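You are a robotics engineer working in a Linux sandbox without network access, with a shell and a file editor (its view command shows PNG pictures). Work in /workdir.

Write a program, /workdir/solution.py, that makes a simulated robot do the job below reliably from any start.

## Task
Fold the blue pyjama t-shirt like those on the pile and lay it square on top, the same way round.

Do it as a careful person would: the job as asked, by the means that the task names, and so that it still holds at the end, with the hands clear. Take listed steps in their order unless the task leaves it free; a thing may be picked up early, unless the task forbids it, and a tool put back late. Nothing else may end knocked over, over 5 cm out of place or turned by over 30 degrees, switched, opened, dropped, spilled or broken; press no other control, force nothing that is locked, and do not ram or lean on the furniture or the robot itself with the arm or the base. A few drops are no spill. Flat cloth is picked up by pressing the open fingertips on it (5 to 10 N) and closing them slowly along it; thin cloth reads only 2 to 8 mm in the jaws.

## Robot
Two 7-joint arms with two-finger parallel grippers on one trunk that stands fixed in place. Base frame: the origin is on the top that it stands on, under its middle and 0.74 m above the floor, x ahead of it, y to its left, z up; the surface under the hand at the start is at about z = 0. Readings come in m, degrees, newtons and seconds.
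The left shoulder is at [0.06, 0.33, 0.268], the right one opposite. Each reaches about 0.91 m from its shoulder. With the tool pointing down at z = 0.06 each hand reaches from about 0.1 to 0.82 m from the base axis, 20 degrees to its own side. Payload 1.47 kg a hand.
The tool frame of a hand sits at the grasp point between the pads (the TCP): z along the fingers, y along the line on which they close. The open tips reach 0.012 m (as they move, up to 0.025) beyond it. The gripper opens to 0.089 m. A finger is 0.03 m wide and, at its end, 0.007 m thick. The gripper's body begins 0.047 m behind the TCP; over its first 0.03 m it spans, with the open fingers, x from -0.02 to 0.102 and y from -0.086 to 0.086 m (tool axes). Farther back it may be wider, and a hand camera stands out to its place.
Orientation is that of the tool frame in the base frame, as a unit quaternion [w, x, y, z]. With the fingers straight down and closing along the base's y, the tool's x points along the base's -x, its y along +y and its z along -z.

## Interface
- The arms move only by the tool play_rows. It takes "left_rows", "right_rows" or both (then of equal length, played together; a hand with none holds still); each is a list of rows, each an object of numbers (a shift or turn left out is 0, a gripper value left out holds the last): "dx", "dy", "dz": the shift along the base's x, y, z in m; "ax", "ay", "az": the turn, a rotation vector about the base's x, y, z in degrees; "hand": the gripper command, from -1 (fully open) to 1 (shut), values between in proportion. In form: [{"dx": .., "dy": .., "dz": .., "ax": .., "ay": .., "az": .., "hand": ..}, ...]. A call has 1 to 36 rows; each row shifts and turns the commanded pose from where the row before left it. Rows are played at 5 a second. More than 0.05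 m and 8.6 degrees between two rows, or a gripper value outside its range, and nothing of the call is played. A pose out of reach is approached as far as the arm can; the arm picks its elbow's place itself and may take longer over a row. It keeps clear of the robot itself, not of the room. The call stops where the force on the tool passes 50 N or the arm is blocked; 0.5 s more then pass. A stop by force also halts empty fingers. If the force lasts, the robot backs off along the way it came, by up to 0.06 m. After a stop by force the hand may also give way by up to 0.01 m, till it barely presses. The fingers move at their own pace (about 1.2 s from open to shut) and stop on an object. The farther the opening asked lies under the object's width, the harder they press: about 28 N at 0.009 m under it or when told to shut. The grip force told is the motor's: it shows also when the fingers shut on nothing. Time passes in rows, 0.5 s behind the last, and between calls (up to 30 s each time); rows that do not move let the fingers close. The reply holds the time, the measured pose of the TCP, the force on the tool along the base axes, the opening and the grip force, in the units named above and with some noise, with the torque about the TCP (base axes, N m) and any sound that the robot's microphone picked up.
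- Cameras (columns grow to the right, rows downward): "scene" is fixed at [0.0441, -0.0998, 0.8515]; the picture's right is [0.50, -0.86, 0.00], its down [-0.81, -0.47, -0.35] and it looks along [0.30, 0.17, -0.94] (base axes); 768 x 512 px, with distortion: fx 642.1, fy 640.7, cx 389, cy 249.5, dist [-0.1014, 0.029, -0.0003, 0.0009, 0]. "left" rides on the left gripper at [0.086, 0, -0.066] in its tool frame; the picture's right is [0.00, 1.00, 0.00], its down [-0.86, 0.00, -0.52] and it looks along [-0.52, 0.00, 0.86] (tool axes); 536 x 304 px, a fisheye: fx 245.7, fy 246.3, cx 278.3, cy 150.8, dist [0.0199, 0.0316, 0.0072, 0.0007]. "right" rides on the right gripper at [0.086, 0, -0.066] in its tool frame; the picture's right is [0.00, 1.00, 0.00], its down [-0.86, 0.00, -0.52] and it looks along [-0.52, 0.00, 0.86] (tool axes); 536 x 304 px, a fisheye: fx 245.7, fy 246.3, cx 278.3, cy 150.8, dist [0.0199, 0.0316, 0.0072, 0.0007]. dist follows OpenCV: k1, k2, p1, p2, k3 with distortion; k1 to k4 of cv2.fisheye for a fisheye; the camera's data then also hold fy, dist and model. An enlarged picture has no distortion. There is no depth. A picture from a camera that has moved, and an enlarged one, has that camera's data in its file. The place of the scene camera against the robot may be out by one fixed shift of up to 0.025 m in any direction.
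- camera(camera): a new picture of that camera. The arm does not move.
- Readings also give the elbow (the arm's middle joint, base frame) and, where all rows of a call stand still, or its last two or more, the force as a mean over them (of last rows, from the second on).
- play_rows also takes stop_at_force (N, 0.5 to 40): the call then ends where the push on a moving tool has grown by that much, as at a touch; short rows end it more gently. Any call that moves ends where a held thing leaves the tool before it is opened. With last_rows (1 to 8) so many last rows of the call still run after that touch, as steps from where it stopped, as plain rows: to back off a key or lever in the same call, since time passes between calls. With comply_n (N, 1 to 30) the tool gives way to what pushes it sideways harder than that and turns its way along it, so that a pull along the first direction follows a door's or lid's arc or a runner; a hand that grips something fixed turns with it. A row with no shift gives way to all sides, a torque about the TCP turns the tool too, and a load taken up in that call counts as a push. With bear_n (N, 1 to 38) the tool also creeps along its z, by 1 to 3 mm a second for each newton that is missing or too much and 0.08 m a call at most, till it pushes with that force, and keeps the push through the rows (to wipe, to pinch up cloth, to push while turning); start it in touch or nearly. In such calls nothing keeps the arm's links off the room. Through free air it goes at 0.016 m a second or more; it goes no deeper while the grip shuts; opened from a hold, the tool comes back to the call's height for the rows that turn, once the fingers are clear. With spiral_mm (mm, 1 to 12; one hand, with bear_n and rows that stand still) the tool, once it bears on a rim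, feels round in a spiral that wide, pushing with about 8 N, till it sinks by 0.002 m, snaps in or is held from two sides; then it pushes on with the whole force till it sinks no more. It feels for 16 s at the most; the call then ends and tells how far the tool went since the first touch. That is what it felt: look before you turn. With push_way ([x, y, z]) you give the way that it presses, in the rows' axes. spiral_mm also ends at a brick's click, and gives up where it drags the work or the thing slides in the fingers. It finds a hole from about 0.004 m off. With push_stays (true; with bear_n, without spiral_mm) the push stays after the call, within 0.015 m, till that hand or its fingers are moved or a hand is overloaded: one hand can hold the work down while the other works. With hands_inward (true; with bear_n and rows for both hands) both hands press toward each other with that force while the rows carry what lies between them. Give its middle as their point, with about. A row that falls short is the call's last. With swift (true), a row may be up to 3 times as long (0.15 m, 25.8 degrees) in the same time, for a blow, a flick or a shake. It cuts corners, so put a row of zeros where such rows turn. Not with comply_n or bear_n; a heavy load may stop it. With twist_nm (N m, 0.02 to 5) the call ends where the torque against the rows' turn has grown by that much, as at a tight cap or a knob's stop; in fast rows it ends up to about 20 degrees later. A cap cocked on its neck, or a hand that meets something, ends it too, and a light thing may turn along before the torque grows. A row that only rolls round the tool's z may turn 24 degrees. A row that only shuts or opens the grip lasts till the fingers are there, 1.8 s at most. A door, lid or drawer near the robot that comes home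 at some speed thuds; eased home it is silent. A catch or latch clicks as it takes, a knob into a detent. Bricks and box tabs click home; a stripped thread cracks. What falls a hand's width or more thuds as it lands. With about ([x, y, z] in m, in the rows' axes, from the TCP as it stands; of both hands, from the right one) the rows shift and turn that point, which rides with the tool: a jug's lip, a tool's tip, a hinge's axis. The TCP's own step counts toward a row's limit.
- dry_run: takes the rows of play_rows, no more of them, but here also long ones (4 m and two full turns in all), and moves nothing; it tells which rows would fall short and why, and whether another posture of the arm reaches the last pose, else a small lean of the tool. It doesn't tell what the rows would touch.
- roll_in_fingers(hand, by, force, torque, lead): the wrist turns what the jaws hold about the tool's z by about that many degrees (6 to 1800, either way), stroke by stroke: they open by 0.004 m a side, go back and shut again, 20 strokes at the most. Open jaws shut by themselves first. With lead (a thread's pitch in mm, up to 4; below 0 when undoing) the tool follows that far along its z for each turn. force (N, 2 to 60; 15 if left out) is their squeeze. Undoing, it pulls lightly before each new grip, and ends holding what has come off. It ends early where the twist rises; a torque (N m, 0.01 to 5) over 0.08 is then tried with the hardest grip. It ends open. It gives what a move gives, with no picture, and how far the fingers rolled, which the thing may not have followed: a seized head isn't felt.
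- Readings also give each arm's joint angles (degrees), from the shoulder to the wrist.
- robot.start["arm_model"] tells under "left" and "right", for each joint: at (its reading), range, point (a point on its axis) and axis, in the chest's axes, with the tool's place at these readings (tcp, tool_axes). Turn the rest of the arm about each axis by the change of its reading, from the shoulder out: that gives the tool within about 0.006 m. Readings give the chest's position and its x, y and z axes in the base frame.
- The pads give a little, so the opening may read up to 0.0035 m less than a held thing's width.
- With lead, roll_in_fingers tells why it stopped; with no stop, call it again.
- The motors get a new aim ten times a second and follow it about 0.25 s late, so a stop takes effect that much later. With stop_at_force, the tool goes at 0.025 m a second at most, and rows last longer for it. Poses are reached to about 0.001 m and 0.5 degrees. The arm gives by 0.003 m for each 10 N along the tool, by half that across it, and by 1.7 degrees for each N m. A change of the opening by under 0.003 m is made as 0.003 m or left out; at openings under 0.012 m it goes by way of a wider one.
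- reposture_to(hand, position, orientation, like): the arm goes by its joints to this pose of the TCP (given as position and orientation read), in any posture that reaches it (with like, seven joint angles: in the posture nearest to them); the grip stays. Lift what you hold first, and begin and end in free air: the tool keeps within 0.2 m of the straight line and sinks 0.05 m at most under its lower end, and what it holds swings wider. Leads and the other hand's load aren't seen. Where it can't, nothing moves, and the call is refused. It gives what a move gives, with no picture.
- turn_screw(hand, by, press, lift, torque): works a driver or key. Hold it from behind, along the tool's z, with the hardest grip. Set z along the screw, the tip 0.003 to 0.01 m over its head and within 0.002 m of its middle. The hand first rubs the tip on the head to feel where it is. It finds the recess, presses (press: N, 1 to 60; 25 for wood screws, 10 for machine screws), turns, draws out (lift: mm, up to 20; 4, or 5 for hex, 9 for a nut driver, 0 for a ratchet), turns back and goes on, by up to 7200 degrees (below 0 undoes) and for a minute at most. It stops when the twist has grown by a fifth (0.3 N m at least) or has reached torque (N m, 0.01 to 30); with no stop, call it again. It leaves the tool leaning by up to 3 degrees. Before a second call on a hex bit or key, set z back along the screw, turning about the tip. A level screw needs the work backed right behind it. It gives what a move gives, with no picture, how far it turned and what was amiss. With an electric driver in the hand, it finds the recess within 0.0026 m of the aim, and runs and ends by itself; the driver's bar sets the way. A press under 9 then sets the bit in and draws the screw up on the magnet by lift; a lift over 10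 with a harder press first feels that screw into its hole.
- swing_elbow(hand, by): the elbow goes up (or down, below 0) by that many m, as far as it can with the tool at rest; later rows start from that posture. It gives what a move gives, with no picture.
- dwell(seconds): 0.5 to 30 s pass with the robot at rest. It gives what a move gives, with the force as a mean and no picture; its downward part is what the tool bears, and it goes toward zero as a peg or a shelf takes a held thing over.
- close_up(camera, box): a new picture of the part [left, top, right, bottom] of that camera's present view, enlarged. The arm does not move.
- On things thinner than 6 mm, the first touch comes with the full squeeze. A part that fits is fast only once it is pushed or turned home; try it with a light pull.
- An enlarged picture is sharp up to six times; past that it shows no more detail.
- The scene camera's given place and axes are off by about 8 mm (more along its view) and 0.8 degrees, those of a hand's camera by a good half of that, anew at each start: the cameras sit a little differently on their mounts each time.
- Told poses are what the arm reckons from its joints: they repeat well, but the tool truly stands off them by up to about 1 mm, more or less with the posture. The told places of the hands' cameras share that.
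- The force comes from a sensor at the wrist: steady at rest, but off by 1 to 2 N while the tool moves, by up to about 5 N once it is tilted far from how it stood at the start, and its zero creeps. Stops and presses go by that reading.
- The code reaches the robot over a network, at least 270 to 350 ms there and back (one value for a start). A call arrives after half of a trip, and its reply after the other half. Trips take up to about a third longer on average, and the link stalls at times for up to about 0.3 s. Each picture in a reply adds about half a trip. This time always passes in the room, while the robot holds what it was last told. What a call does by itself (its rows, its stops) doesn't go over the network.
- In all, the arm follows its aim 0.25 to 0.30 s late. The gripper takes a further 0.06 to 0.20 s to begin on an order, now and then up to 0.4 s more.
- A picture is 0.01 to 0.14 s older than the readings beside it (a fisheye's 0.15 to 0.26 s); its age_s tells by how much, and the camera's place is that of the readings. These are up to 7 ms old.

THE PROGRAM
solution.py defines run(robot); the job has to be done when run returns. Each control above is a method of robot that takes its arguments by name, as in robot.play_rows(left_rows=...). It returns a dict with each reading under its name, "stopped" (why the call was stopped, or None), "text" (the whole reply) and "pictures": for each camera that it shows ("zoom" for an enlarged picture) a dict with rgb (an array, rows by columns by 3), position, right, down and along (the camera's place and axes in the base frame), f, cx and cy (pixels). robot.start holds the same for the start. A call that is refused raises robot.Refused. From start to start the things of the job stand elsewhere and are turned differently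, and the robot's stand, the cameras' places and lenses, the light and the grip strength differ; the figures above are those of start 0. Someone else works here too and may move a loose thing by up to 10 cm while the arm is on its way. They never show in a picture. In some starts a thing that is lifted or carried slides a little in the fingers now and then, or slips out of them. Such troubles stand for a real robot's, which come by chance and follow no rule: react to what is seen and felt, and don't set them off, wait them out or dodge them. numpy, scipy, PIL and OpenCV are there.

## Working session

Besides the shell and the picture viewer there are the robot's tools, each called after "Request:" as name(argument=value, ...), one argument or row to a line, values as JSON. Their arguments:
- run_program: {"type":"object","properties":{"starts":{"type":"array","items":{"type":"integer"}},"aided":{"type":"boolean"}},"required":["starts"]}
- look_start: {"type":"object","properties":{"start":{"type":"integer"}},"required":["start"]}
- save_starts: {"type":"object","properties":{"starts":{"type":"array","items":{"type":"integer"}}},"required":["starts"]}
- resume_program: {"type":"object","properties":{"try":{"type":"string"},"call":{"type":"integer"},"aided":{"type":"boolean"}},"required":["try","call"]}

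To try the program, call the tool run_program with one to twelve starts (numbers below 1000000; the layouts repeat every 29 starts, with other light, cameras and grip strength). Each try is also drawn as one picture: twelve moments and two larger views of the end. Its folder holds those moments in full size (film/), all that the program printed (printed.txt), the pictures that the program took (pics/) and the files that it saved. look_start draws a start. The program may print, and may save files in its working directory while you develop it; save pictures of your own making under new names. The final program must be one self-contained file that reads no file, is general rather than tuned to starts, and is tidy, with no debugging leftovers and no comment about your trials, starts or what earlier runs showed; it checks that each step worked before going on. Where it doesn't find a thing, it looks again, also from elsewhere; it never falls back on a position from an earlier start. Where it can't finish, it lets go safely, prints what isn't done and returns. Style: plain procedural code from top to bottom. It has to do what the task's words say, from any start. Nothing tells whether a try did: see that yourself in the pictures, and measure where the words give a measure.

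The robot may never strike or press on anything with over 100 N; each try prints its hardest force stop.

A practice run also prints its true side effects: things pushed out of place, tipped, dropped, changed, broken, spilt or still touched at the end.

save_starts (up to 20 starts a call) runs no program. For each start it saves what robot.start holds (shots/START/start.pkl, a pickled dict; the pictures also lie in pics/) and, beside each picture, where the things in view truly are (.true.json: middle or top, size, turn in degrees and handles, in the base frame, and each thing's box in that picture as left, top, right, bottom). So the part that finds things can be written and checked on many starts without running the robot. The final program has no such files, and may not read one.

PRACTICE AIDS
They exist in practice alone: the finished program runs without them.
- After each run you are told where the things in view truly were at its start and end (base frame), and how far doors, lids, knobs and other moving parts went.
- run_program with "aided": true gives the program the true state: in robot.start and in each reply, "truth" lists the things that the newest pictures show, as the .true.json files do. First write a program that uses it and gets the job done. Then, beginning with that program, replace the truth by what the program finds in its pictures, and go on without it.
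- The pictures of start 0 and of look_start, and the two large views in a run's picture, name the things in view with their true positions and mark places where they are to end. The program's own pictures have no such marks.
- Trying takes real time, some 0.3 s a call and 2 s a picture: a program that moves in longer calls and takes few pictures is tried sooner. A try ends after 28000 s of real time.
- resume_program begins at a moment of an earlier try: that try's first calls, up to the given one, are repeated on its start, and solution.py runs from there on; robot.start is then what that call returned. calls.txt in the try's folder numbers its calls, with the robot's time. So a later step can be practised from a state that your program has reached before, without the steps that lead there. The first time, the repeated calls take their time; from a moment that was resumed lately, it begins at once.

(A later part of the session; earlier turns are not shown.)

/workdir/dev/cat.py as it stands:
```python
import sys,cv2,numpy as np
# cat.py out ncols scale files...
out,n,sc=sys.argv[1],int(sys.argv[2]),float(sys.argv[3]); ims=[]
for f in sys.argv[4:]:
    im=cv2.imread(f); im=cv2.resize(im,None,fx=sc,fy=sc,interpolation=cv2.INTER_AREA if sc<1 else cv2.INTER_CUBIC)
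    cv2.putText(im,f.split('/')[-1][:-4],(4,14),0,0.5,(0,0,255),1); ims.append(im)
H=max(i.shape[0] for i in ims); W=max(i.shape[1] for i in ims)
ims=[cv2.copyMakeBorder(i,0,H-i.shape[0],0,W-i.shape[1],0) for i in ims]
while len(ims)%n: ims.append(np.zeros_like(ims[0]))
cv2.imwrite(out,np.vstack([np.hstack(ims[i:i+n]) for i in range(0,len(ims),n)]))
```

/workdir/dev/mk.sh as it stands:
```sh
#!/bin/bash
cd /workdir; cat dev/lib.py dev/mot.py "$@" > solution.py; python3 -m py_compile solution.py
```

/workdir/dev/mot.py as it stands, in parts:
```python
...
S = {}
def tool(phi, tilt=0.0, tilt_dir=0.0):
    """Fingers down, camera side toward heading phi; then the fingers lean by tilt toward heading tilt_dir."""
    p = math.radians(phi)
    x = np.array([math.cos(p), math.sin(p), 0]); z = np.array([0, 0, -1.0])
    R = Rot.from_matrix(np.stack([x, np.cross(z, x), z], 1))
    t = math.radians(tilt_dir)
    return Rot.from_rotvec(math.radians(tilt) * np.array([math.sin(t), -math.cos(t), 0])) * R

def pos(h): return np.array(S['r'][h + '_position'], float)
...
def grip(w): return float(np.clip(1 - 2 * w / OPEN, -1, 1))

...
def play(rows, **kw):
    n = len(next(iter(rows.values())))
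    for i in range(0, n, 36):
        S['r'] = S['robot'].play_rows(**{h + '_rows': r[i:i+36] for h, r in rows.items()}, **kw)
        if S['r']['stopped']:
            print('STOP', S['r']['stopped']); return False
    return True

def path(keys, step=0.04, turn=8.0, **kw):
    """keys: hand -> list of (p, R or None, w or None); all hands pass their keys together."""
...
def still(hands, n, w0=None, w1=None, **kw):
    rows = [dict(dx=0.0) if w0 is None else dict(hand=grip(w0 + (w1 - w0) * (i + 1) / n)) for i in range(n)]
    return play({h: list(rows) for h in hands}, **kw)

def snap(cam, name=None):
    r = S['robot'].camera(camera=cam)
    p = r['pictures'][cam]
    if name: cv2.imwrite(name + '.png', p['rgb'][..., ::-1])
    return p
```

View /workdir/dev/o.png

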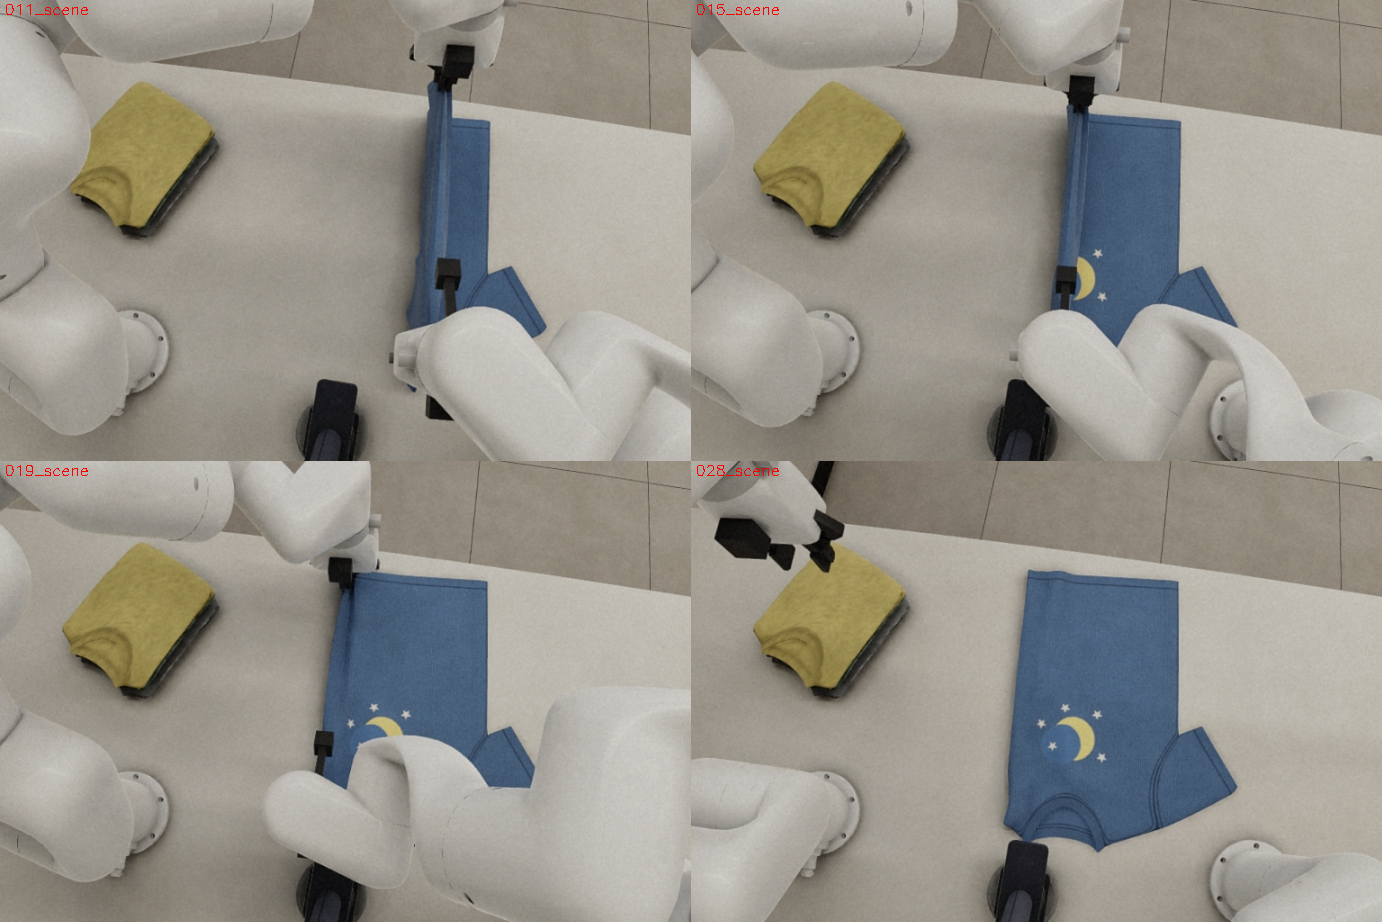

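View /workdir/dev/o2.png

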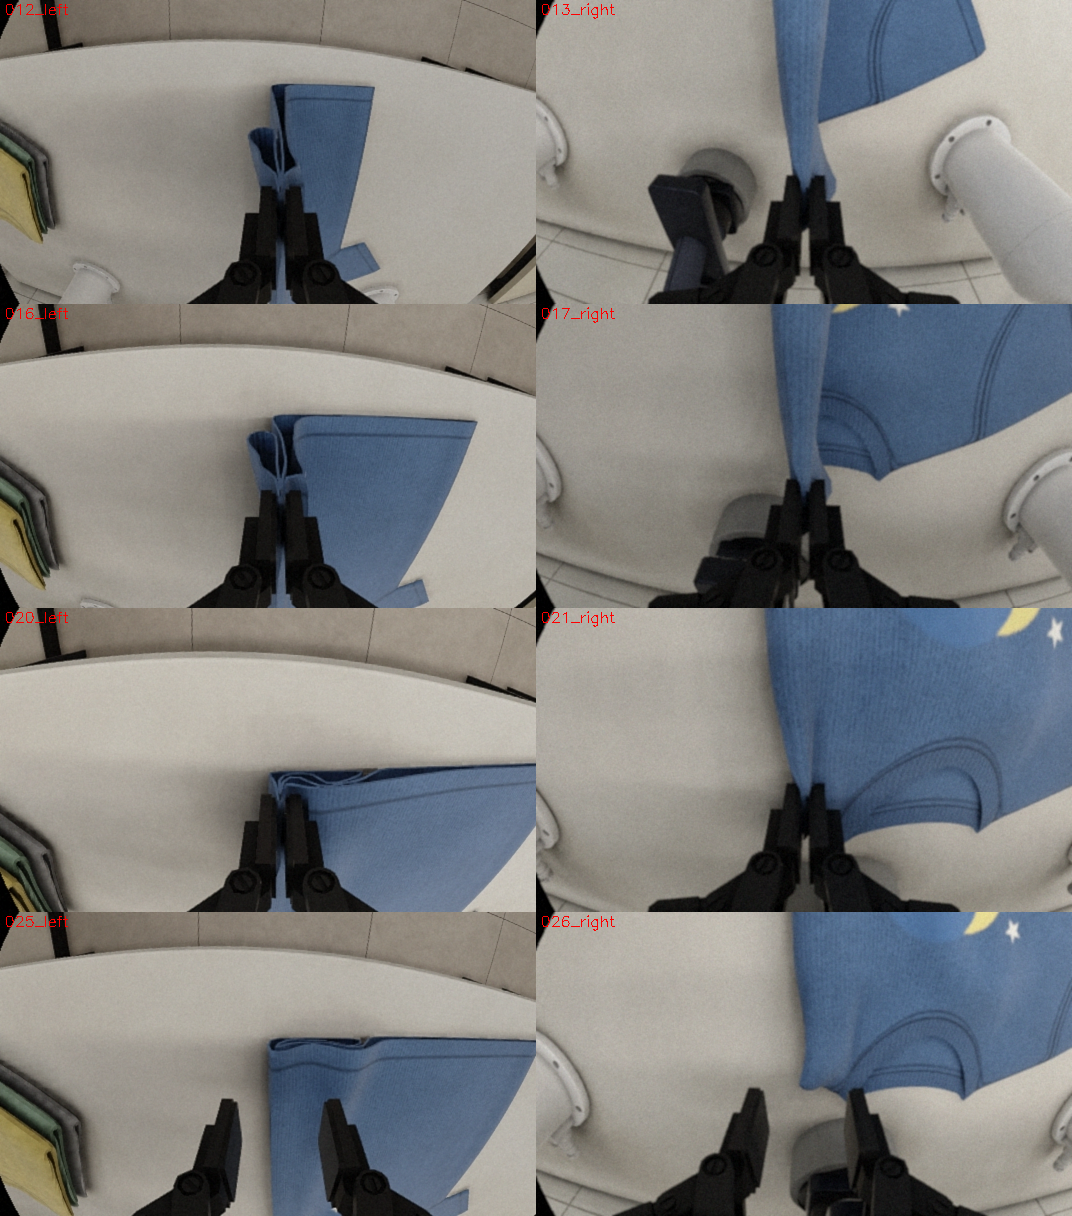

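```bash
cd /workdir
cat > dev/reach.py <<'E'
import sys,json,pickle; sys.path.insert(0,'dev')
exec(open('dev/lib.py').read()); exec(open('dev/mot.py').read())
m=pickle.load(open('shots/0/start.pkl','rb'))['arm_model']['right']
P=np.array(m['point']); print(np.linalg.norm(P[3]-P[1]),np.linalg.norm(P[5]-P[3]), np.array(m['tcp'])-P[5])
lay={}
for s in range(40):
    for cam in ('scene','left'):
        for t in json.load(open(f'shots/{s}/pics/000_{cam}.true.json'))['things']:
            if 'yellow' in t['name']: lay[s%29]=(t['centre'][0],t['centre'][1],t['yaw']-90)
pickle.dump(lay,open('dev/lay.pkl','wb'))
sh=np.array([0.06,-0.33,0.268])
def need(p,R):
    z=R.as_matrix()[:,2]; q=p-0.247*z-sh; al=q@z; pe=np.linalg.norm(q-al*z)
    return np.hypot(al,pe-0.076)-0.649
for s,(x,y,al) in sorted(lay.items()):
    a=np.array([math.cos(math.radians(al)),math.sin(math.radians(al)),0]); b=np.cross([0,0,1],a); c=np.array([x,y,0])
    end=c+0.095*a-0.075*b+[0,0,0.10]; top=c-0.12*a-0.075*b+[0,0,0.31]
    print(s,(x,y,al),'d %.3f'%np.linalg.norm((end-sh)[:2]),' short(mm) end/top for lateral tilt 0,30,45,55:',[(round(1000*need(end,tool(al+90,t,al+90))),round(1000*need(top,tool(al+90,t,al+90)))) for t in (0,30,45,55)],
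      '45+fwd15 %d'%(1000*need(end,Rot.from_rotvec(-math.radians(15)*b)*tool(al+90,45,al+90))), '45+yaw-20 %d'%(1000*need(end,tool(al+70,45,al+70))))
E
python3 dev/reach.py
```

```text
0.2976920892465905 0.3511907031799105 [ 0.0573  0.0503 -0.2467]
0 (0.368, 0.332, -25.0) d 0.662  short(mm) end/top for lateral tilt 0,30,45,55: [(-58, 8), (-175, -123), (-212, -179), (-223, -208)] 45+fwd15 -215 45+yaw-20 -210
1 (0.34, 0.421, -2.0) d 0.769  short(mm) end/top for lateral tilt 0,30,45,55: [(48, 37), (-56, -93), (-91, -148), (-105, -177)] 45+fwd15 -106 45+yaw-20 -105
2 (0.366, 0.33, -16.0) d 0.676  short(mm) end/top for lateral tilt 0,30,45,55: [(-44, -12), (-156, -145), (-192, -203), (-205, -233)] 45+fwd15 -201 45+yaw-20 -198
3 (0.335, 0.382, -10.0) d 0.716  short(mm) end/top for lateral tilt 0,30,45,55: [(-4, 16), (-115, -117), (-151, -174), (-164, -203)] 45+fwd15 -161 45+yaw-20 -158
4 (0.329, 0.38, 15.0) d 0.764  short(mm) end/top for lateral tilt 0,30,45,55: [(43, -24), (-39, -138), (-67, -188), (-79, -216)] 45+fwd15 -95 45+yaw-20 -98
5 (0.304, 0.38, 10.0) d 0.741  short(mm) end/top for lateral tilt 0,30,45,55: [(21, -23), (-71, -146), (-102, -200), (-115, -230)] 45+fwd15 -125 45+yaw-20 -127
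6 (0.394, 0.432, 16.0) d 0.844  short(mm) end/top for lateral tilt 0,30,45,55: [(123, 38), (45, -69), (19, -116), (7, -142)] 45+fwd15 -11 45+yaw-20 -15
7 (0.363, 0.379, -26.0) d 0.697  short(mm) end/top for lateral tilt 0,30,45,55: [(-23, 50), (-140, -79), (-177, -133), (-189, -162)] 45+fwd15 -178 45+yaw-20 -172
8 (0.324, 0.404, 30.0) d 0.813  short(mm) end/top for lateral tilt 0,30,45,55: [(92, -15), (32, -104), (13, -144), (6, -166)] 45+fwd15 -23 45+yaw-20 -30
9 (0.289, 0.38, -24.0) d 0.667  short(mm) end/top for lateral tilt 0,30,45,55: [(-53, 35), (-171, -92), (-208, -146), (-219, -175)] 45+fwd15 -207 45+yaw-20 -200
10 (0.342, 0.418, -24.0) d 0.725  short(mm) end/top for lateral tilt 0,30,45,55: [(4, 77), (-113, -52), (-150, -106), (-162, -134)] 45+fwd15 -151 45+yaw-20 -145
11 (0.342, 0.347, -22.0) d 0.666  short(mm) end/top for lateral tilt 0,30,45,55: [(-53, 10), (-170, -121), (-207, -178), (-219, -207)] 45+fwd15 -210 45+yaw-20 -206
12 (0.302, 0.351, 30.0) d 0.756  short(mm) end/top for lateral tilt 0,30,45,55: [(35, -65), (-23, -155), (-42, -196), (-49, -219)] 45+fwd15 -78 45+yaw-20 -86
13 (0.304, 0.353, -4.0) d 0.688  short(mm) end/top for lateral tilt 0,30,45,55: [(-32, -26), (-139, -158), (-174, -216), (-188, -247)] 45+fwd15 -188 45+yaw-20 -186
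14 (0.286, 0.419, -29.0) d 0.693  short(mm) end/top for lateral tilt 0,30,45,55: [(-27, 81), (-144, -41), (-181, -93), (-193, -120)] 45+fwd15 -176 45+yaw-20 -167
15 (0.275, 0.375, 17.0) d 0.738  short(mm) end/top for lateral tilt 0,30,45,55: [(18, -41), (-67, -158), (-95, -211), (-107, -239)] 45+fwd15 -122 45+yaw-20 -125
16 (0.358, 0.4, 23.0) d 0.812  short(mm) end/top for lateral tilt 0,30,45,55: [(91, -5), (23, -103), (1, -147), (-8, -171)] 45+fwd15 -32 45+yaw-20 -38
17 (0.277, 0.426, -8.0) d 0.733  short(mm) end/top for lateral tilt 0,30,45,55: [(13, 42), (-101, -90), (-137, -146), (-150, -175)] 45+fwd15 -145 45+yaw-20 -141
18 (0.331, 0.43, 16.0) d 0.810  short(mm) end/top for lateral tilt 0,30,45,55: [(90, 19), (6, -95), (-22, -144), (-34, -171)] 45+fwd15 -49 45+yaw-20 -52
19 (0.33, 0.331, -7.0) d 0.676  short(mm) end/top for lateral tilt 0,30,45,55: [(-44, -35), (-151, -168), (-186, -226), (-200, -257)] 45+fwd15 -200 45+yaw-20 -198
20 (0.383, 0.34, 12.0) d 0.752  short(mm) end/top for lateral tilt 0,30,45,55: [(32, -39), (-47, -151), (-73, -200), (-84, -228)] 45+fwd15 -103 45+yaw-20 -107
21 (0.333, 0.383, -12.0) d 0.712  short(mm) end/top for lateral tilt 0,30,45,55: [(-8, 20), (-121, -113), (-157, -170), (-170, -199)] 45+fwd15 -166 45+yaw-20 -162
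23 (0.391, 0.348, 17.0) d 0.774  short(mm) end/top for lateral tilt 0,30,45,55: [(53, -34), (-17, -137), (-40, -182), (-50, -208)] 45+fwd15 -73 45+yaw-20 -79
24 (0.322, 0.43, -20.0) d 0.733  short(mm) end/top for lateral tilt 0,30,45,55: [(13, 76), (-104, -54), (-141, -108), (-153, -136)] 45+fwd15 -143 45+yaw-20 -138
25 (0.354, 0.322, 29.0) d 0.756  short(mm) end/top for lateral tilt 0,30,45,55: [(35, -73), (-17, -155), (-32, -192), (-38, -213)] 45+fwd15 -70 45+yaw-20 -79
26 (0.345, 0.353, 2.0) d 0.721  short(mm) end/top for lateral tilt 0,30,45,55: [(1, -27), (-96, -154), (-129, -210), (-142, -240)] 45+fwd15 -149 45+yaw-20 -149
27 (0.283, 0.365, -21.0) d 0.656  short(mm) end/top for lateral tilt 0,30,45,55: [(-64, 15), (-182, -114), (-218, -170), (-229, -199)] 45+fwd15 -219 45+yaw-20 -214
28 (0.374, 0.278, -9.0) d 0.653  short(mm) end/top for lateral tilt 0,30,45,55: [(-67, -66), (-171, -198), (-204, -257), (-218, -288)] 45+fwd15 -221 45+yaw-20 -220
```

```bash
cd /workdir; cat > dev/e3.py <<'E'

H = np.array([0.5145, -0.034, 0]); A = np.array([0.9975, 0.071, 0]); B = np.array([-0.071, 0.9975, 0]); Z = np.array([0, 0, 1.0])
T = {}
def note(r):
    for t in r.get('truth', []):
        T[t['name'].split()[0] + t['name'].split()[1]] = t
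def truth(tag, cam='scene'):
    note(S['robot'].camera(camera=cam))
    t = T['bluepyjama']
    print(tag, 't=%.0f' % S['r']['clock'], {k: v for k, v in t.items() if k not in ('name', 'box', 'corners', 'own_corners', 'neck')}, end=' ')
    if 'own_corners' in t: print('frame', ' '.join('(%.3f %.3f %.3f)' % ((np.array(c) - H) @ A, (np.array(c) - H) @ B, c[2]) for c in t['own_corners'] + [t['neck']]))
def status(tag=''):
    r = S['r']
    print(tag, 't=%.1f' % r['clock'], *['| %s z %.3f Fz %s w %.4f' % (h[0], r[h+'_position'][2], r[h+'_force'][2], r[h+'_gripper_width']) for h in ('left', 'right')])

def pinch(hands, w, shift):
    still(hands, 5, bear_n=7, push_way=[0, 0, -1]); status('touch')
    ws = list(np.linspace(w, 0.014, max(2, int(round((w - 0.014) / 0.005)) + 1))[1:]) + [0.0, 0.0, 0.0]
    rows, last = [], w
    for x in ws:
        d = shift * (last - max(x, 0.004)) / 2; last = max(x, 0.004)
        rows.append(dict(dx=float(d[0]), dy=float(d[1]), hand=grip(x)))
    play({h: rows for h in hands}, bear_n=7, push_way=[0, 0, -1]); status('shut')

def sidefold(side, lat, w=0.04, lift=0.15):
    hem, sh = ('left', 'right') if side > 0 else ('right', 'left')
    P = {hem: H - 0.02 * A + lat * B, sh: H - 0.403 * A + lat * B}
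    R = tool(4); out = side * B
    path({h: [(P[h] + 0.1 * Z, R, w), (P[h] + 0.033 * Z, R, w)] for h in P}, step=0.05)
    pinch(P, w, -out)
    def at(d, z, w=None): return {h: (P[h] - (d + 0.018) * out + z * Z, None, w) for h in P}
    def go(pts, **kw): path({h: [at(*p)[h] for p in pts] for h in P}, **kw)
    go([(lift * 0.95, lift + 0.025)], step=0.02); truth('top')
    go([(0.004, 0.042), (0, 0.036)], step=0.015); status('down')
    go([(-0.004, 0.037, 0.015), (-0.008, 0.038, 0.03), (-0.012, 0.042, 0.04), (-0.02, 0.06, 0.04), (-0.02, 0.1, 0.04)], step=0.05)
    return hem, sh

def run(robot):
    S['robot'] = robot; S['r'] = robot.start; note(robot.start)
    y = T['foldedyellow']; c = np.r_[y['centre'][:2], 0]; al = y['yaw'] - 90
    single = abs(al + 10) < 1
    path({'left': [((0.42, 0.12, 0.22), tool(-90), None), ((0.46, 0.1, 0.15), tool(4), None)],
          'right': [((0.33, -0.2, 0.22), tool(90), None), ((0.22, -0.1, 0.15), tool(4), None)]}, step=0.05, turn=8.5)
    sidefold(1, 0.0945)
    path({'left': [((0.42, 0.2, 0.2), None, None), ((0.25, 0.1, 0.15), None, None)], 'right': [((0.25, -0.2, 0.2), None, None), ((0.45, -0.25, 0.15), None, None)]}, step=0.05)
    truth('fold1')
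    sh = (np.array(T['bluepyjama']['neck']) - H) @ B
    sidefold(-1, sh - 0.0945)
    tilt = 45 if np.linalg.norm(c[:2] - (0.06, -0.33)) > 0.78 else 30
    path({'left': [((0.2, 0.05, 0.2), tool(40), None), ((0.3, 0.2, 0.2), tool(94), None)], 'right': [((0.45, -0.2, 0.2), tool(40), None), ((0.33, -0.28, 0.2), tool(94, tilt, 94), None)]}, step=0.05, turn=8.5)
    truth('fold2')
    sh = (np.array(T['bluepyjama']['neck']) - H) @ B
    M = H - 0.215 * A + sh * B; w = 0.055; g = 0.07
    off = {'left': g, 'right': -g}; Rs = {'left': tool(94), 'right': tool(94, tilt, 94)}
    if single: off = {'left': 0.0}; w = 0.08
    path({h: [(M + off[h] * B + 0.1 * Z, Rs[h], w), (M + off[h] * B + 0.04 * Z, Rs[h], w)] for h in off}, step=0.05)
    pinch(off, w, -A)
    M = M - 0.025 * A
    a = np.array([math.cos(math.radians(al)), math.sin(math.radians(al)), 0]); b = np.cross(Z, a)
    turn = Rot.from_rotvec(math.radians(al - 4) * Z)
    path({h: [(M + off[h] * B + 0.3 * Z, None, None)] for h in off}, step=0.02); truth('lifted'); snap('left'); snap('right')
    near = c - 0.1145 * a; zp = 0.062 + 0.025; Lh = 0.229 - w / 2
    far = np.linalg.norm((c + 0.095 * a - g * b)[:2] - (0.06, -0.33))
    fwd = Rot.from_rotvec(-math.radians(18 if far > 0.8 else 0) * b)
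    def key(u, hh, ww=None, f=False): return {h: (near + u * a + off[h] * b + (zp + hh) * Z, (fwd if f and h == 'right' else Rot.identity()) * turn * Rs[h], ww) for h in off}
    def go(pts, **kw): return path({h: [key(*p)[h] for p in pts] for h in off}, **kw)
    go([(-0.02, Lh + 0.035)], step=0.025); truth('over'); status(); print({h: np.round(pos(h) - key(-0.02, Lh + 0.035)[h][0], 3) for h in off})
    go([(-0.02, Lh + 0.005), (0.09, Lh - 0.10)], step=0.015); truth('half'); snap('left'); snap('right')
    go([(Lh - 0.012, 0.028, None, True), (Lh, 0.02, None, True)], step=0.015); truth('down'); status(); print({h: np.round(pos(h) - key(Lh, 0.02)[h][0], 3) for h in off}); snap('left'); snap('right')
    go([(Lh + 0.004, 0.021, 0.02, True), (Lh + 0.008, 0.022, 0.035, True), (Lh + 0.012, 0.026, 0.05, True), (Lh + 0.016, 0.045, 0.05, True), (Lh + 0.01, 0.1, 0.05, True)], step=0.06)
    path({'left': [(c + 0.3 * Z + 0.02 * b, tool(al + 90), 0.089)], 'right': [((0.42, 0.0, 0.2), tool(94, tilt, 94), 0.089)]}, step=0.05)
    snap('left'); snap('right')
    path({'left': [((0.25, 0.66, 0.25), tool(al + 90), 0.089)]}, step=0.05); snap('left')
    truth('end'); print(T['bluepyjama'])
E
dev/mk.sh dev/e3.py; python3 -c "
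import json
for s in (22,6,3,15,28):
  for c in ('scene','left','right'): print(s,c,[(t['name'],t['centre'],t.get('yaw')) for t in json.load(open(f'shots/{s}/pics/000_{c}.true.json'))['things'] if 'yellow' in t['name']])"
```

```text
22 scene []
22 left []
22 right []
6 scene []
6 left []
6 right []
3 scene [('folded yellow t-shirt', [0.335, 0.382, 0.052], 80.0)]
3 left [('folded yellow t-shirt', [0.335, 0.382, 0.052], 80.0)]
3 right [('folded yellow t-shirt', [0.335, 0.382, 0.052], 80.0)]
15 scene [('folded yellow t-shirt', [0.275, 0.375, 0.052], 107.0)]
15 left [('folded yellow t-shirt', [0.275, 0.375, 0.052], 107.0)]
15 right [('folded yellow t-shirt', [0.275, 0.375, 0.052], 107.0)]
28 scene [('folded yellow t-shirt', [0.374, 0.278, 0.052], 81.0)]
28 left [('folded yellow t-shirt', [0.374, 0.278, 0.052], 81.0)]
28 right [('folded yellow t-shirt', [0.374, 0.278, 0.052], 81.0)]
```

Request:
run_program(
  starts=[28,35,15,3],
  aided=true,
)

```text
start 28: the program crashed; ended at 74 s after 37 calls; force stops 0; side effects: pj top is still touched; picture: runs/005_start28/film.png
truly, at the start (base frame, m): blue pyjama t-shirt middle [0.284, -0.05, 0.002], its own corners (two of the hem, then the upper outer ends) [[0.526, -0.2, 0.002], [0.503, 0.132, 0.002], [0.152, 0.193, 0.003], [0.187, -0.31, 0.003]], the middle of its top edge [0.081, -0.065, 0.002], 100% lying open; folded yellow t-shirt middle [0.374, 0.278, 0.052], turned 81.0 degrees; folded green t-shirt middle [0.371, 0.291, 0.031], turned 82.0 degrees; folded grey t-shirt middle [0.365, 0.287, 0.01], turned 80.0 degrees
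truly, at the end (base frame, m): blue pyjama t-shirt middle [0.391, 0.255, 0.075], its own corners (two of the hem, then the upper outer ends) [[0.314, 0.179, 0.017], [0.302, 0.28, 0.072], [0.362, 0.22, 0.068], [0.338, 0.264, 0.075]], the middle of its top edge [0.275, 0.273, 0.064], 27% lying open; folded yellow t-shirt middle [0.374, 0.278, 0.052], turned 81.0 degrees; folded green t-shirt middle [0.371, 0.291, 0.031], turned 82.0 degrees; folded grey t-shirt middle [0.365, 0.287, 0.01], turned 80.0 degrees
rm was blocked (upper arm on something outside); the commanded pose is now the measured one
over t=62 {'centre': [0.255, 0.147, 0.2], 'top_z': 0.309, 'lies_open': 0.1} frame (-0.245 0.140 0.092) (-0.233 0.245 0.088) (-0.227 0.191 0.151) (-0.251 0.220 0.151) (-0.271 0.200 0.091)
 t=62.5 | l z 0.307 Fz -0.5 w 0.0071 | r z 0.312 Fz -0.2 w 0.0071
{'left': array([ 0.008, -0.148, -0.016]), 'right': array([ 0.021, -0.149, -0.012])}
STOP stopped in row 4 (left hand): the arm was blocked (upper arm on something outside); the commanded pose is now the measured one
half t=65 {'centre': [0.251, 0.179, 0.194], 'top_z': 0.304, 'lies_open': 0.09} frame (-0.251 0.172 0.088) (-0.232 0.273 0.080) (-0.228 0.219 0.144) (-0.253 0.254 0.147) (-0.272 0.229 0.085)
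down t=72 {'centre': [0.39, 0.255, 0.075], 'top_z': 0.105, 'lies_open': 0.27} frame (-0.185 0.227 0.017) (-0.190 0.328 0.073) (-0.134 0.264 0.068) (-0.155 0.310 0.075) (-0.217 0.323 0.064)
 t=71.7 | l z 0.107 Fz 0.6 w 0.0071 | r z 0.108 Fz 0.8 w 0.0071
{'left': array([ 0.001, -0.001,  0.   ]), 'right': array([-0.001,  0.001,  0.001])}
Traceback (most recent call last):
  File "solution.py", line 190, in run
    go([(Lh + 0.004, 0.021, 0.02, True), (Lh + 0.008, 0.022, 0.035, True), (Lh + 0.012, 0.026, 0.05, True), (Lh + 0.016, 0.045, 0.05, True), (Lh + 0.01, 0.1, 0.05, True)], step=0.06)
    ~~^^^^^^^^^^^^^^^^^^^^^^^^^^^^^^^^^^^^^^^^^^^^^^^^^^^^^^^^^^^^^^^^^^^^^^^^^^^^^^^^^^^^^^^^^^^^^^^^^^^^^^^^^^^^^^^^^^^^^^^^^^^^^^^^^^^^^^^^^^^^^^^^^^^^^^^^^^^^^^^^^^^^^^^^^^^^^^^^
  File "solution.py", line 186, in go
    def go(pts, **kw): return path({h: [key(*p)[h] for p in pts] for h in off}, **kw)
                              ~~~~^^^^^^^^^^^^^^^^^^^^^^^^^^^^^^^^^^^^^^^^^^^^^^^^^^^
  File "solution.py", line 110, in path
    return play(rows, **kw)
  File "solution.py", line 85, in play
    S['r'] = S['robot'].play_rows(**{h + '_rows': r[i:i+36] for h, r in rows.items()}, **kw)
             ~~~~~~~~~~~~~~~~~~~~^^^^^^^^^^^^^^^^^^^^^^^^^^^^^^^^^^^^^^^^^^^^^^^^^^^^^^^^^^^
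Refused: row 5 steps farther than a row can; nothing moved

start 35: the program crashed; ended at 76 s after 37 calls; force stops 0; side effects: pj top is still touched; picture: runs/005_start35/film.png
truly, at the start (base frame, m): blue pyjama t-shirt middle [0.284, -0.05, 0.002], its own corners (two of the hem, then the upper outer ends) [[0.527, -0.2, 0.002], [0.503, 0.132, 0.002], [0.152, 0.193, 0.003], [0.187, -0.31, 0.003]], the middle of its top edge [0.081, -0.065, 0.002], 100% lying open; folded yellow t-shirt middle [0.394, 0.432, 0.052], turned 106.0 degrees; folded green t-shirt middle [0.388, 0.436, 0.031], turned 107.0 degrees; folded grey t-shirt middle [0.384, 0.427, 0.01], turned 105.0 degrees
truly, at the end (base frame, m): blue pyjama t-shirt middle [0.425, 0.421, 0.074], its own corners (two of the hem, then the upper outer ends) [[0.38, 0.313, 0.048], [0.33, 0.398, 0.071], [0.395, 0.392, 0.07], [0.368, 0.418, 0.08]], the middle of its top edge [0.319, 0.379, 0.065], 26% lying open; folded yellow t-shirt middle [0.394, 0.432, 0.052], turned 106.0 degrees; folded green t-shirt middle [0.388, 0.436, 0.031], turned 107.0 degrees; folded grey t-shirt middle [0.384, 0.427, 0.01], turned 105.0 degrees
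was blocked (upper arm on something outside); the commanded pose is now the measured one
over t=63 {'centre': [0.269, 0.145, 0.198], 'top_z': 0.308, 'lies_open': 0.1} frame (-0.217 0.139 0.089) (-0.222 0.234 0.089) (-0.214 0.197 0.147) (-0.244 0.216 0.147) (-0.258 0.186 0.091)
 t=63.0 | l z 0.304 Fz -0.3 w 0.0068 | r z 0.309 Fz -0.6 w 0.0072
{'left': array([ 0.012, -0.246, -0.019]), 'right': array([-0.004, -0.247, -0.015])}
STOP stopped in row 4 (left hand): the arm was blocked (upper arm on something outside); the commanded pose is now the measured one
half t=66 {'centre': [0.268, 0.175, 0.194], 'top_z': 0.306, 'lies_open': 0.1} frame (-0.214 0.168 0.087) (-0.222 0.263 0.083) (-0.214 0.227 0.141) (-0.244 0.244 0.143) (-0.252 0.212 0.088)
down t=74 {'centre': [0.425, 0.421, 0.074], 'top_z': 0.107, 'lies_open': 0.26} frame (-0.110 0.356 0.047) (-0.154 0.444 0.071) (-0.089 0.433 0.070) (-0.115 0.461 0.080) (-0.166 0.426 0.065)
 t=73.8 | l z 0.106 Fz -0.2 w 0.0072 | r z 0.108 Fz 0.2 w 0.0072
{'left': array([ 0.   , -0.   , -0.001]), 'right': array([ 0.   , -0.001,  0.001])}
Traceback (most recent call last):
  File "solution.py", line 190, in run
    go([(Lh + 0.004, 0.021, 0.02, True), (Lh + 0.008, 0.022, 0.035, True), (Lh + 0.012, 0.026, 0.05, True), (Lh + 0.016, 0.045, 0.05, True), (Lh + 0.01, 0.1, 0.05, True)], step=0.06)
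    ~~^^^^^^^^^^^^^^^^^^^^^^^^^^^^^^^^^^^^^^^^^^^^^^^^^^^^^^^^^^^^^^^^^^^^^^^^^^^^^^^^^^^^^^^^^^^^^^^^^^^^^^^^^^^^^^^^^^^^^^^^^^^^^^^^^^^^^^^^^^^^^^^^^^^^^^^^^^^^^^^^^^^^^^^^^^^^^^^^
  File "solution.py", line 186, in go
    def go(pts, **kw): return path({h: [key(*p)[h] for p in pts] for h in off}, **kw)
                              ~~~~^^^^^^^^^^^^^^^^^^^^^^^^^^^^^^^^^^^^^^^^^^^^^^^^^^^
  File "solution.py", line 110, in path
    return play(rows, **kw)
  File "solution.py", line 85, in play
    S['r'] = S['robot'].play_rows(**{h + '_rows': r[i:i+36] for h, r in rows.items()}, **kw)
             ~~~~~~~~~~~~~~~~~~~~^^^^^^^^^^^^^^^^^^^^^^^^^^^^^^^^^^^^^^^^^^^^^^^^^^^^^^^^^^^
Refused: row 5 steps farther than a row can; nothing moved

start 15: the program crashed; ended at 69 s after 37 calls; force stops 0; side effects: pj top is still touched; picture: runs/005_start15/film.png
truly, at the start (base frame, m): blue pyjama t-shirt middle [0.284, -0.05, 0.002], its own corners (two of the hem, then the upper outer ends) [[0.526, -0.2, 0.002], [0.503, 0.132, 0.002], [0.152, 0.193, 0.003], [0.187, -0.31, 0.003]], the middle of its top edge [0.081, -0.065, 0.002], 100% lying open; folded yellow t-shirt middle [0.275, 0.375, 0.052], turned 107.0 degrees; folded green t-shirt middle [0.269, 0.38, 0.031], turned 108.0 degrees; folded grey t-shirt middle [0.265, 0.37, 0.01], turned 105.0 degrees
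truly, at the end (base frame, m): blue pyjama t-shirt middle [0.231, 0.159, 0.17], its own corners (two of the hem, then the upper outer ends) [[0.251, 0.11, 0.063], [0.223, 0.211, 0.055], [0.254, 0.161, 0.123], [0.216, 0.162, 0.118]], the middle of its top edge [0.208, 0.146, 0.062], 10% lying open; folded yellow t-shirt middle [0.275, 0.375, 0.052], turned 107.0 degrees; folded green t-shirt middle [0.269, 0.38, 0.031], turned 108.0 degrees; folded grey t-shirt middle [0.265, 0.37, 0.01], turned 105.0 degrees
, 'top_z': 0.307, 'lies_open': 0.1} frame (-0.273 0.130 0.088) (-0.292 0.234 0.083) (-0.263 0.180 0.151) (-0.302 0.190 0.145) (-0.311 0.174 0.088)
 t=60.8 | l z 0.304 Fz 0.0 w 0.0075 | r z 0.309 Fz -0.3 w 0.0075
{'left': array([ 0.077, -0.207, -0.02 ]), 'right': array([ 0.061, -0.211, -0.014])}
STOP stopped in row 1 (left hand): the arm was blocked (upper arm on something outside); the commanded pose is now the measured one
half t=63 {'centre': [0.215, 0.126, 0.197], 'top_z': 0.307, 'lies_open': 0.1} frame (-0.273 0.130 0.088) (-0.293 0.232 0.083) (-0.263 0.180 0.151) (-0.303 0.188 0.145) (-0.313 0.172 0.088)
STOP stopped in row 5 (left hand): the arm was blocked (upper arm on something outside); the commanded pose is now the measured one
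down t=67 {'centre': [0.232, 0.159, 0.17], 'top_z': 0.282, 'lies_open': 0.09} frame (-0.252 0.162 0.063) (-0.273 0.264 0.056) (-0.246 0.213 0.123) (-0.284 0.217 0.119) (-0.292 0.202 0.062)
 t=67.3 | l z 0.276 Fz -0.3 w 0.0075 | r z 0.284 Fz -0.5 w 0.0075
{'left': array([-0.12 , -0.239,  0.169]), 'right': array([-0.134, -0.241,  0.177])}
Traceback (most recent call last):
  File "solution.py", line 190, in run
    go([(Lh + 0.004, 0.021, 0.02, True), (Lh + 0.008, 0.022, 0.035, True), (Lh + 0.012, 0.026, 0.05, True), (Lh + 0.016, 0.045, 0.05, True), (Lh + 0.01, 0.1, 0.05, True)], step=0.06)
    ~~^^^^^^^^^^^^^^^^^^^^^^^^^^^^^^^^^^^^^^^^^^^^^^^^^^^^^^^^^^^^^^^^^^^^^^^^^^^^^^^^^^^^^^^^^^^^^^^^^^^^^^^^^^^^^^^^^^^^^^^^^^^^^^^^^^^^^^^^^^^^^^^^^^^^^^^^^^^^^^^^^^^^^^^^^^^^^^^^
  File "solution.py", line 186, in go
    def go(pts, **kw): return path({h: [key(*p)[h] for p in pts] for h in off}, **kw)
                              ~~~~^^^^^^^^^^^^^^^^^^^^^^^^^^^^^^^^^^^^^^^^^^^^^^^^^^^
  File "solution.py", line 110, in path
    return play(rows, **kw)
  File "solution.py", line 85, in play
    S['r'] = S['robot'].play_rows(**{h + '_rows': r[i:i+36] for h, r in rows.items()}, **kw)
             ~~~~~~~~~~~~~~~~~~~~^^^^^^^^^^^^^^^^^^^^^^^^^^^^^^^^^^^^^^^^^^^^^^^^^^^^^^^^^^^
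Refused: row 1 steps farther than a row can; nothing moved

start 3: the program crashed; ended at 75 s after 37 calls; force stops 0; side effects: pj top is still touched; picture: runs/005_start3/film.png
truly, at the start (base frame, m): blue pyjama t-shirt middle [0.284, -0.05, 0.002], its own corners (two of the hem, then the upper outer ends) [[0.526, -0.2, 0.002], [0.503, 0.132, 0.002], [0.152, 0.193, 0.003], [0.187, -0.31, 0.003]], the middle of its top edge [0.081, -0.065, 0.002], 100% lying open; folded yellow t-shirt middle [0.335, 0.382, 0.052], turned 80.0 degrees; folded green t-shirt middle [0.333, 0.396, 0.031], turned 81.0 degrees; folded grey t-shirt middle [0.327, 0.39, 0.01], turned 78.0 degrees
truly, at the end (base frame, m): blue pyjama t-shirt middle [0.358, 0.303, 0.072], its own corners (two of the hem, then the upper outer ends) [[0.405, 0.196, 0.002], [0.356, 0.252, 0.002], [0.314, 0.262, 0.019], [0.313, 0.278, 0.031]], the middle of its top edge [0.279, 0.286, 0.05], 19% lying open; folded yellow t-shirt middle [0.336, 0.384, 0.052], turned 81.0 degrees; folded green t-shirt middle [0.333, 0.396, 0.031], turned 81.0 degrees; folded grey t-shirt middle [0.327, 0.39, 0.01], turned 78.0 degrees
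 (-0.246 0.018 0.100) (-0.245 0.046 0.094)
STOP stopped in row 11 (left hand): the arm was blocked (upper arm on something outside); the commanded pose is now the measured one
over t=63 {'centre': [0.24, 0.161, 0.178], 'top_z': 0.309, 'lies_open': 0.13} frame (-0.191 0.182 0.062) (-0.198 0.217 0.069) (-0.262 0.211 0.088) (-0.264 0.224 0.102) (-0.258 0.252 0.100)
 t=63.1 | l z 0.302 Fz -0.6 w 0.0044 | r z 0.200 Fz -0.1 w 0.0404
{'left': array([ 0.039, -0.242, -0.009])}
STOP stopped in row 4 (left hand): the arm was blocked (upper arm on something outside); the commanded pose is now the measured one
half t=66 {'centre': [0.235, 0.187, 0.171], 'top_z': 0.302, 'lies_open': 0.13} frame (-0.193 0.208 0.054) (-0.204 0.243 0.062) (-0.264 0.238 0.080) (-0.267 0.251 0.095) (-0.259 0.278 0.093)
down t=73 {'centre': [0.358, 0.303, 0.072], 'top_z': 0.137, 'lies_open': 0.19} frame (-0.093 0.237 0.002) (-0.138 0.297 0.002) (-0.179 0.309 0.019) (-0.179 0.326 0.031) (-0.213 0.336 0.050)
 t=72.8 | l z 0.107 Fz 0.9 w 0.0048 | r z 0.200 Fz 0.0 w 0.0404
{'left': array([0.001, 0.001, 0.   ])}
Traceback (most recent call last):
  File "solution.py", line 190, in run
    go([(Lh + 0.004, 0.021, 0.02, True), (Lh + 0.008, 0.022, 0.035, True), (Lh + 0.012, 0.026, 0.05, True), (Lh + 0.016, 0.045, 0.05, True), (Lh + 0.01, 0.1, 0.05, True)], step=0.06)
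    ~~^^^^^^^^^^^^^^^^^^^^^^^^^^^^^^^^^^^^^^^^^^^^^^^^^^^^^^^^^^^^^^^^^^^^^^^^^^^^^^^^^^^^^^^^^^^^^^^^^^^^^^^^^^^^^^^^^^^^^^^^^^^^^^^^^^^^^^^^^^^^^^^^^^^^^^^^^^^^^^^^^^^^^^^^^^^^^^^^
  File "solution.py", line 186, in go
    def go(pts, **kw): return path({h: [key(*p)[h] for p in pts] for h in off}, **kw)
                              ~~~~^^^^^^^^^^^^^^^^^^^^^^^^^^^^^^^^^^^^^^^^^^^^^^^^^^^
  File "solution.py", line 110, in path
    return play(rows, **kw)
  File "solution.py", line 85, in play
    S['r'] = S['robot'].play_rows(**{h + '_rows': r[i:i+36] for h, r in rows.items()}, **kw)
             ~~~~~~~~~~~~~~~~~~~~^^^^^^^^^^^^^^^^^^^^^^^^^^^^^^^^^^^^^^^^^^^^^^^^^^^^^^^^^^^
Refused: row 5 steps farther than a row can; nothing moved
```

```bash
cd /workdir; ls -ld --time-style=full-iso runs/*
```

```text
drwxr-xr-x 4 agent agent 4096 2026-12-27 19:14:02.052408274 +0000 runs/003_start0
drwxr-xr-x 4 agent agent 4096 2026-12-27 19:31:37.224452779 +0000 runs/004_start7
drwxr-xr-x 4 agent agent 4096 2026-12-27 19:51:55.012504144 +0000 runs/005_start15
drwxr-xr-x 4 agent agent 4096 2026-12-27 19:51:27.980503004 +0000 runs/005_start28
drwxr-xr-x 4 agent agent 4096 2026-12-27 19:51:18.296502595 +0000 runs/005_start3
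drwxr-xr-x 4 agent agent 4096 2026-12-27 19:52:12.584504885 +0000 runs/005_start35
```

```bash
cd /workdir
cut -c1-230 runs/005_start28/printed.txt | head -22; ls runs/005_start28/pics/*.png | xargs -n1 basename | tr '\n' ' '; d=runs/005_start28/pics; python3 dev/cat.py dev/o.png 3 0.65 $(ls $d/*_scene.png | tail -n +2)
```

```text
touch t=9.3 | l z 0.027 Fz 6.8 w 0.0400 | r z 0.026 Fz 8.0 w 0.0400
shut t=11.7 | l z 0.028 Fz 6.7 w 0.0039 | r z 0.027 Fz 6.2 w 0.0039
top t=15 {'centre': [0.289, -0.137, 0.059], 'top_z': 0.162, 'lies_open': 0.4} frame (-0.001 -0.164 0.002) (-0.005 -0.047 0.093) (-0.349 -0.036 0.008) (-0.348 -0.248 0.002) (-0.430 -0.054 0.070)
down t=19.0 | l z 0.035 Fz 0.7 w 0.0039 | r z 0.036 Fz 0.1 w 0.0039
fold1 t=24 {'centre': [0.285, -0.077, 0.005], 'top_z': 0.02, 'lies_open': 0.79} frame (-0.001 -0.164 0.002) (-0.005 0.056 0.002) (-0.335 -0.024 0.001) (-0.348 -0.248 0.002) (-0.429 0.005 0.002)
touch t=29.8 | l z 0.027 Fz 8.6 w 0.0405 | r z 0.026 Fz 8.3 w 0.0400
shut t=32.2 | l z 0.028 Fz 6.3 w 0.0048 | r z 0.026 Fz 7.2 w 0.0044
top t=35 {'centre': [0.277, 0.014, 0.061], 'top_z': 0.161, 'lies_open': 0.26} frame (-0.002 0.062 0.091) (-0.006 0.058 0.002) (-0.335 -0.024 0.001) (-0.350 0.040 0.012) (-0.433 0.069 0.068)
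down t=39.6 | l z 0.036 Fz -0.4 w 0.0048 | r z 0.036 Fz 0.1 w 0.0044
fold2 t=46 {'centre': [0.282, -0.046, 0.007], 'top_z': 0.022, 'lies_open': 0.53} frame (-0.002 -0.026 0.002) (-0.007 0.056 0.002) (-0.335 -0.024 0.001) (-0.349 0.040 0.005) (-0.430 0.005 0.002)
touch t=50.8 | l z 0.027 Fz 5.3 w 0.0552 | r z 0.030 Fz 5.0 w 0.0547
shut t=53.8 | l z 0.030 Fz 8.0 w 0.0076 | r z 0.032 Fz 6.9 w 0.0076
lifted t=58 {'centre': [0.274, -0.048, 0.187], 'top_z': 0.294, 'lies_open': 0.1} frame (-0.223 -0.056 0.078) (-0.232 0.051 0.077) (-0.224 -0.003 0.141) (-0.255 0.024 0.138) (-0.265 0.002 0.079)
STOP stopped in row 10 (left hand): the arm was blocked (upper arm on something outside); the commanded pose is now the measured one
over t=62 {'centre': [0.255, 0.147, 0.2], 'top_z': 0.309, 'lies_open': 0.1} frame (-0.245 0.140 0.092) (-0.233 0.245 0.088) (-0.227 0.191 0.151) (-0.251 0.220 0.151) (-0.271 0.200 0.091)
 t=62.5 | l z 0.307 Fz -0.5 w 0.0071 | r z 0.312 Fz -0.2 w 0.0071
{'left': array([ 0.008, -0.148, -0.016]), 'right': array([ 0.021, -0.149, -0.012])}
STOP stopped in row 4 (left hand): the arm was blocked (upper arm on something outside); the commanded pose is now the measured one
half t=65 {'centre': [0.251, 0.179, 0.194], 'top_z': 0.304, 'lies_open': 0.09} frame (-0.251 0.172 0.088) (-0.232 0.273 0.080) (-0.228 0.219 0.144) (-0.253 0.254 0.147) (-0.272 0.229 0.085)
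down t=72 {'centre': [0.39, 0.255, 0.075], 'top_z': 0.105, 'lies_open': 0.27} frame (-0.185 0.227 0.017) (-0.190 0.328 0.073) (-0.134 0.264 0.068) (-0.155 0.310 0.075) (-0.217 0.323 0.064)
 t=71.7 | l z 0.107 Fz 0.6 w 0.0071 | r z 0.108 Fz 0.8 w 0.0071
{'left': array([ 0.001, -0.001,  0.   ]), 'right': array([-0.001,  0.001,  0.001])}
000_left.png 000_right.png 000_scene.png 008_scene.png 013_scene.png 020_scene.png 025_scene.png 031_scene.png 032_left.png 033_right.png 035_scene.png 037_scene.png 038_left.png 039_right.png 042_scene.png 043_left.png 044_right.png 
```

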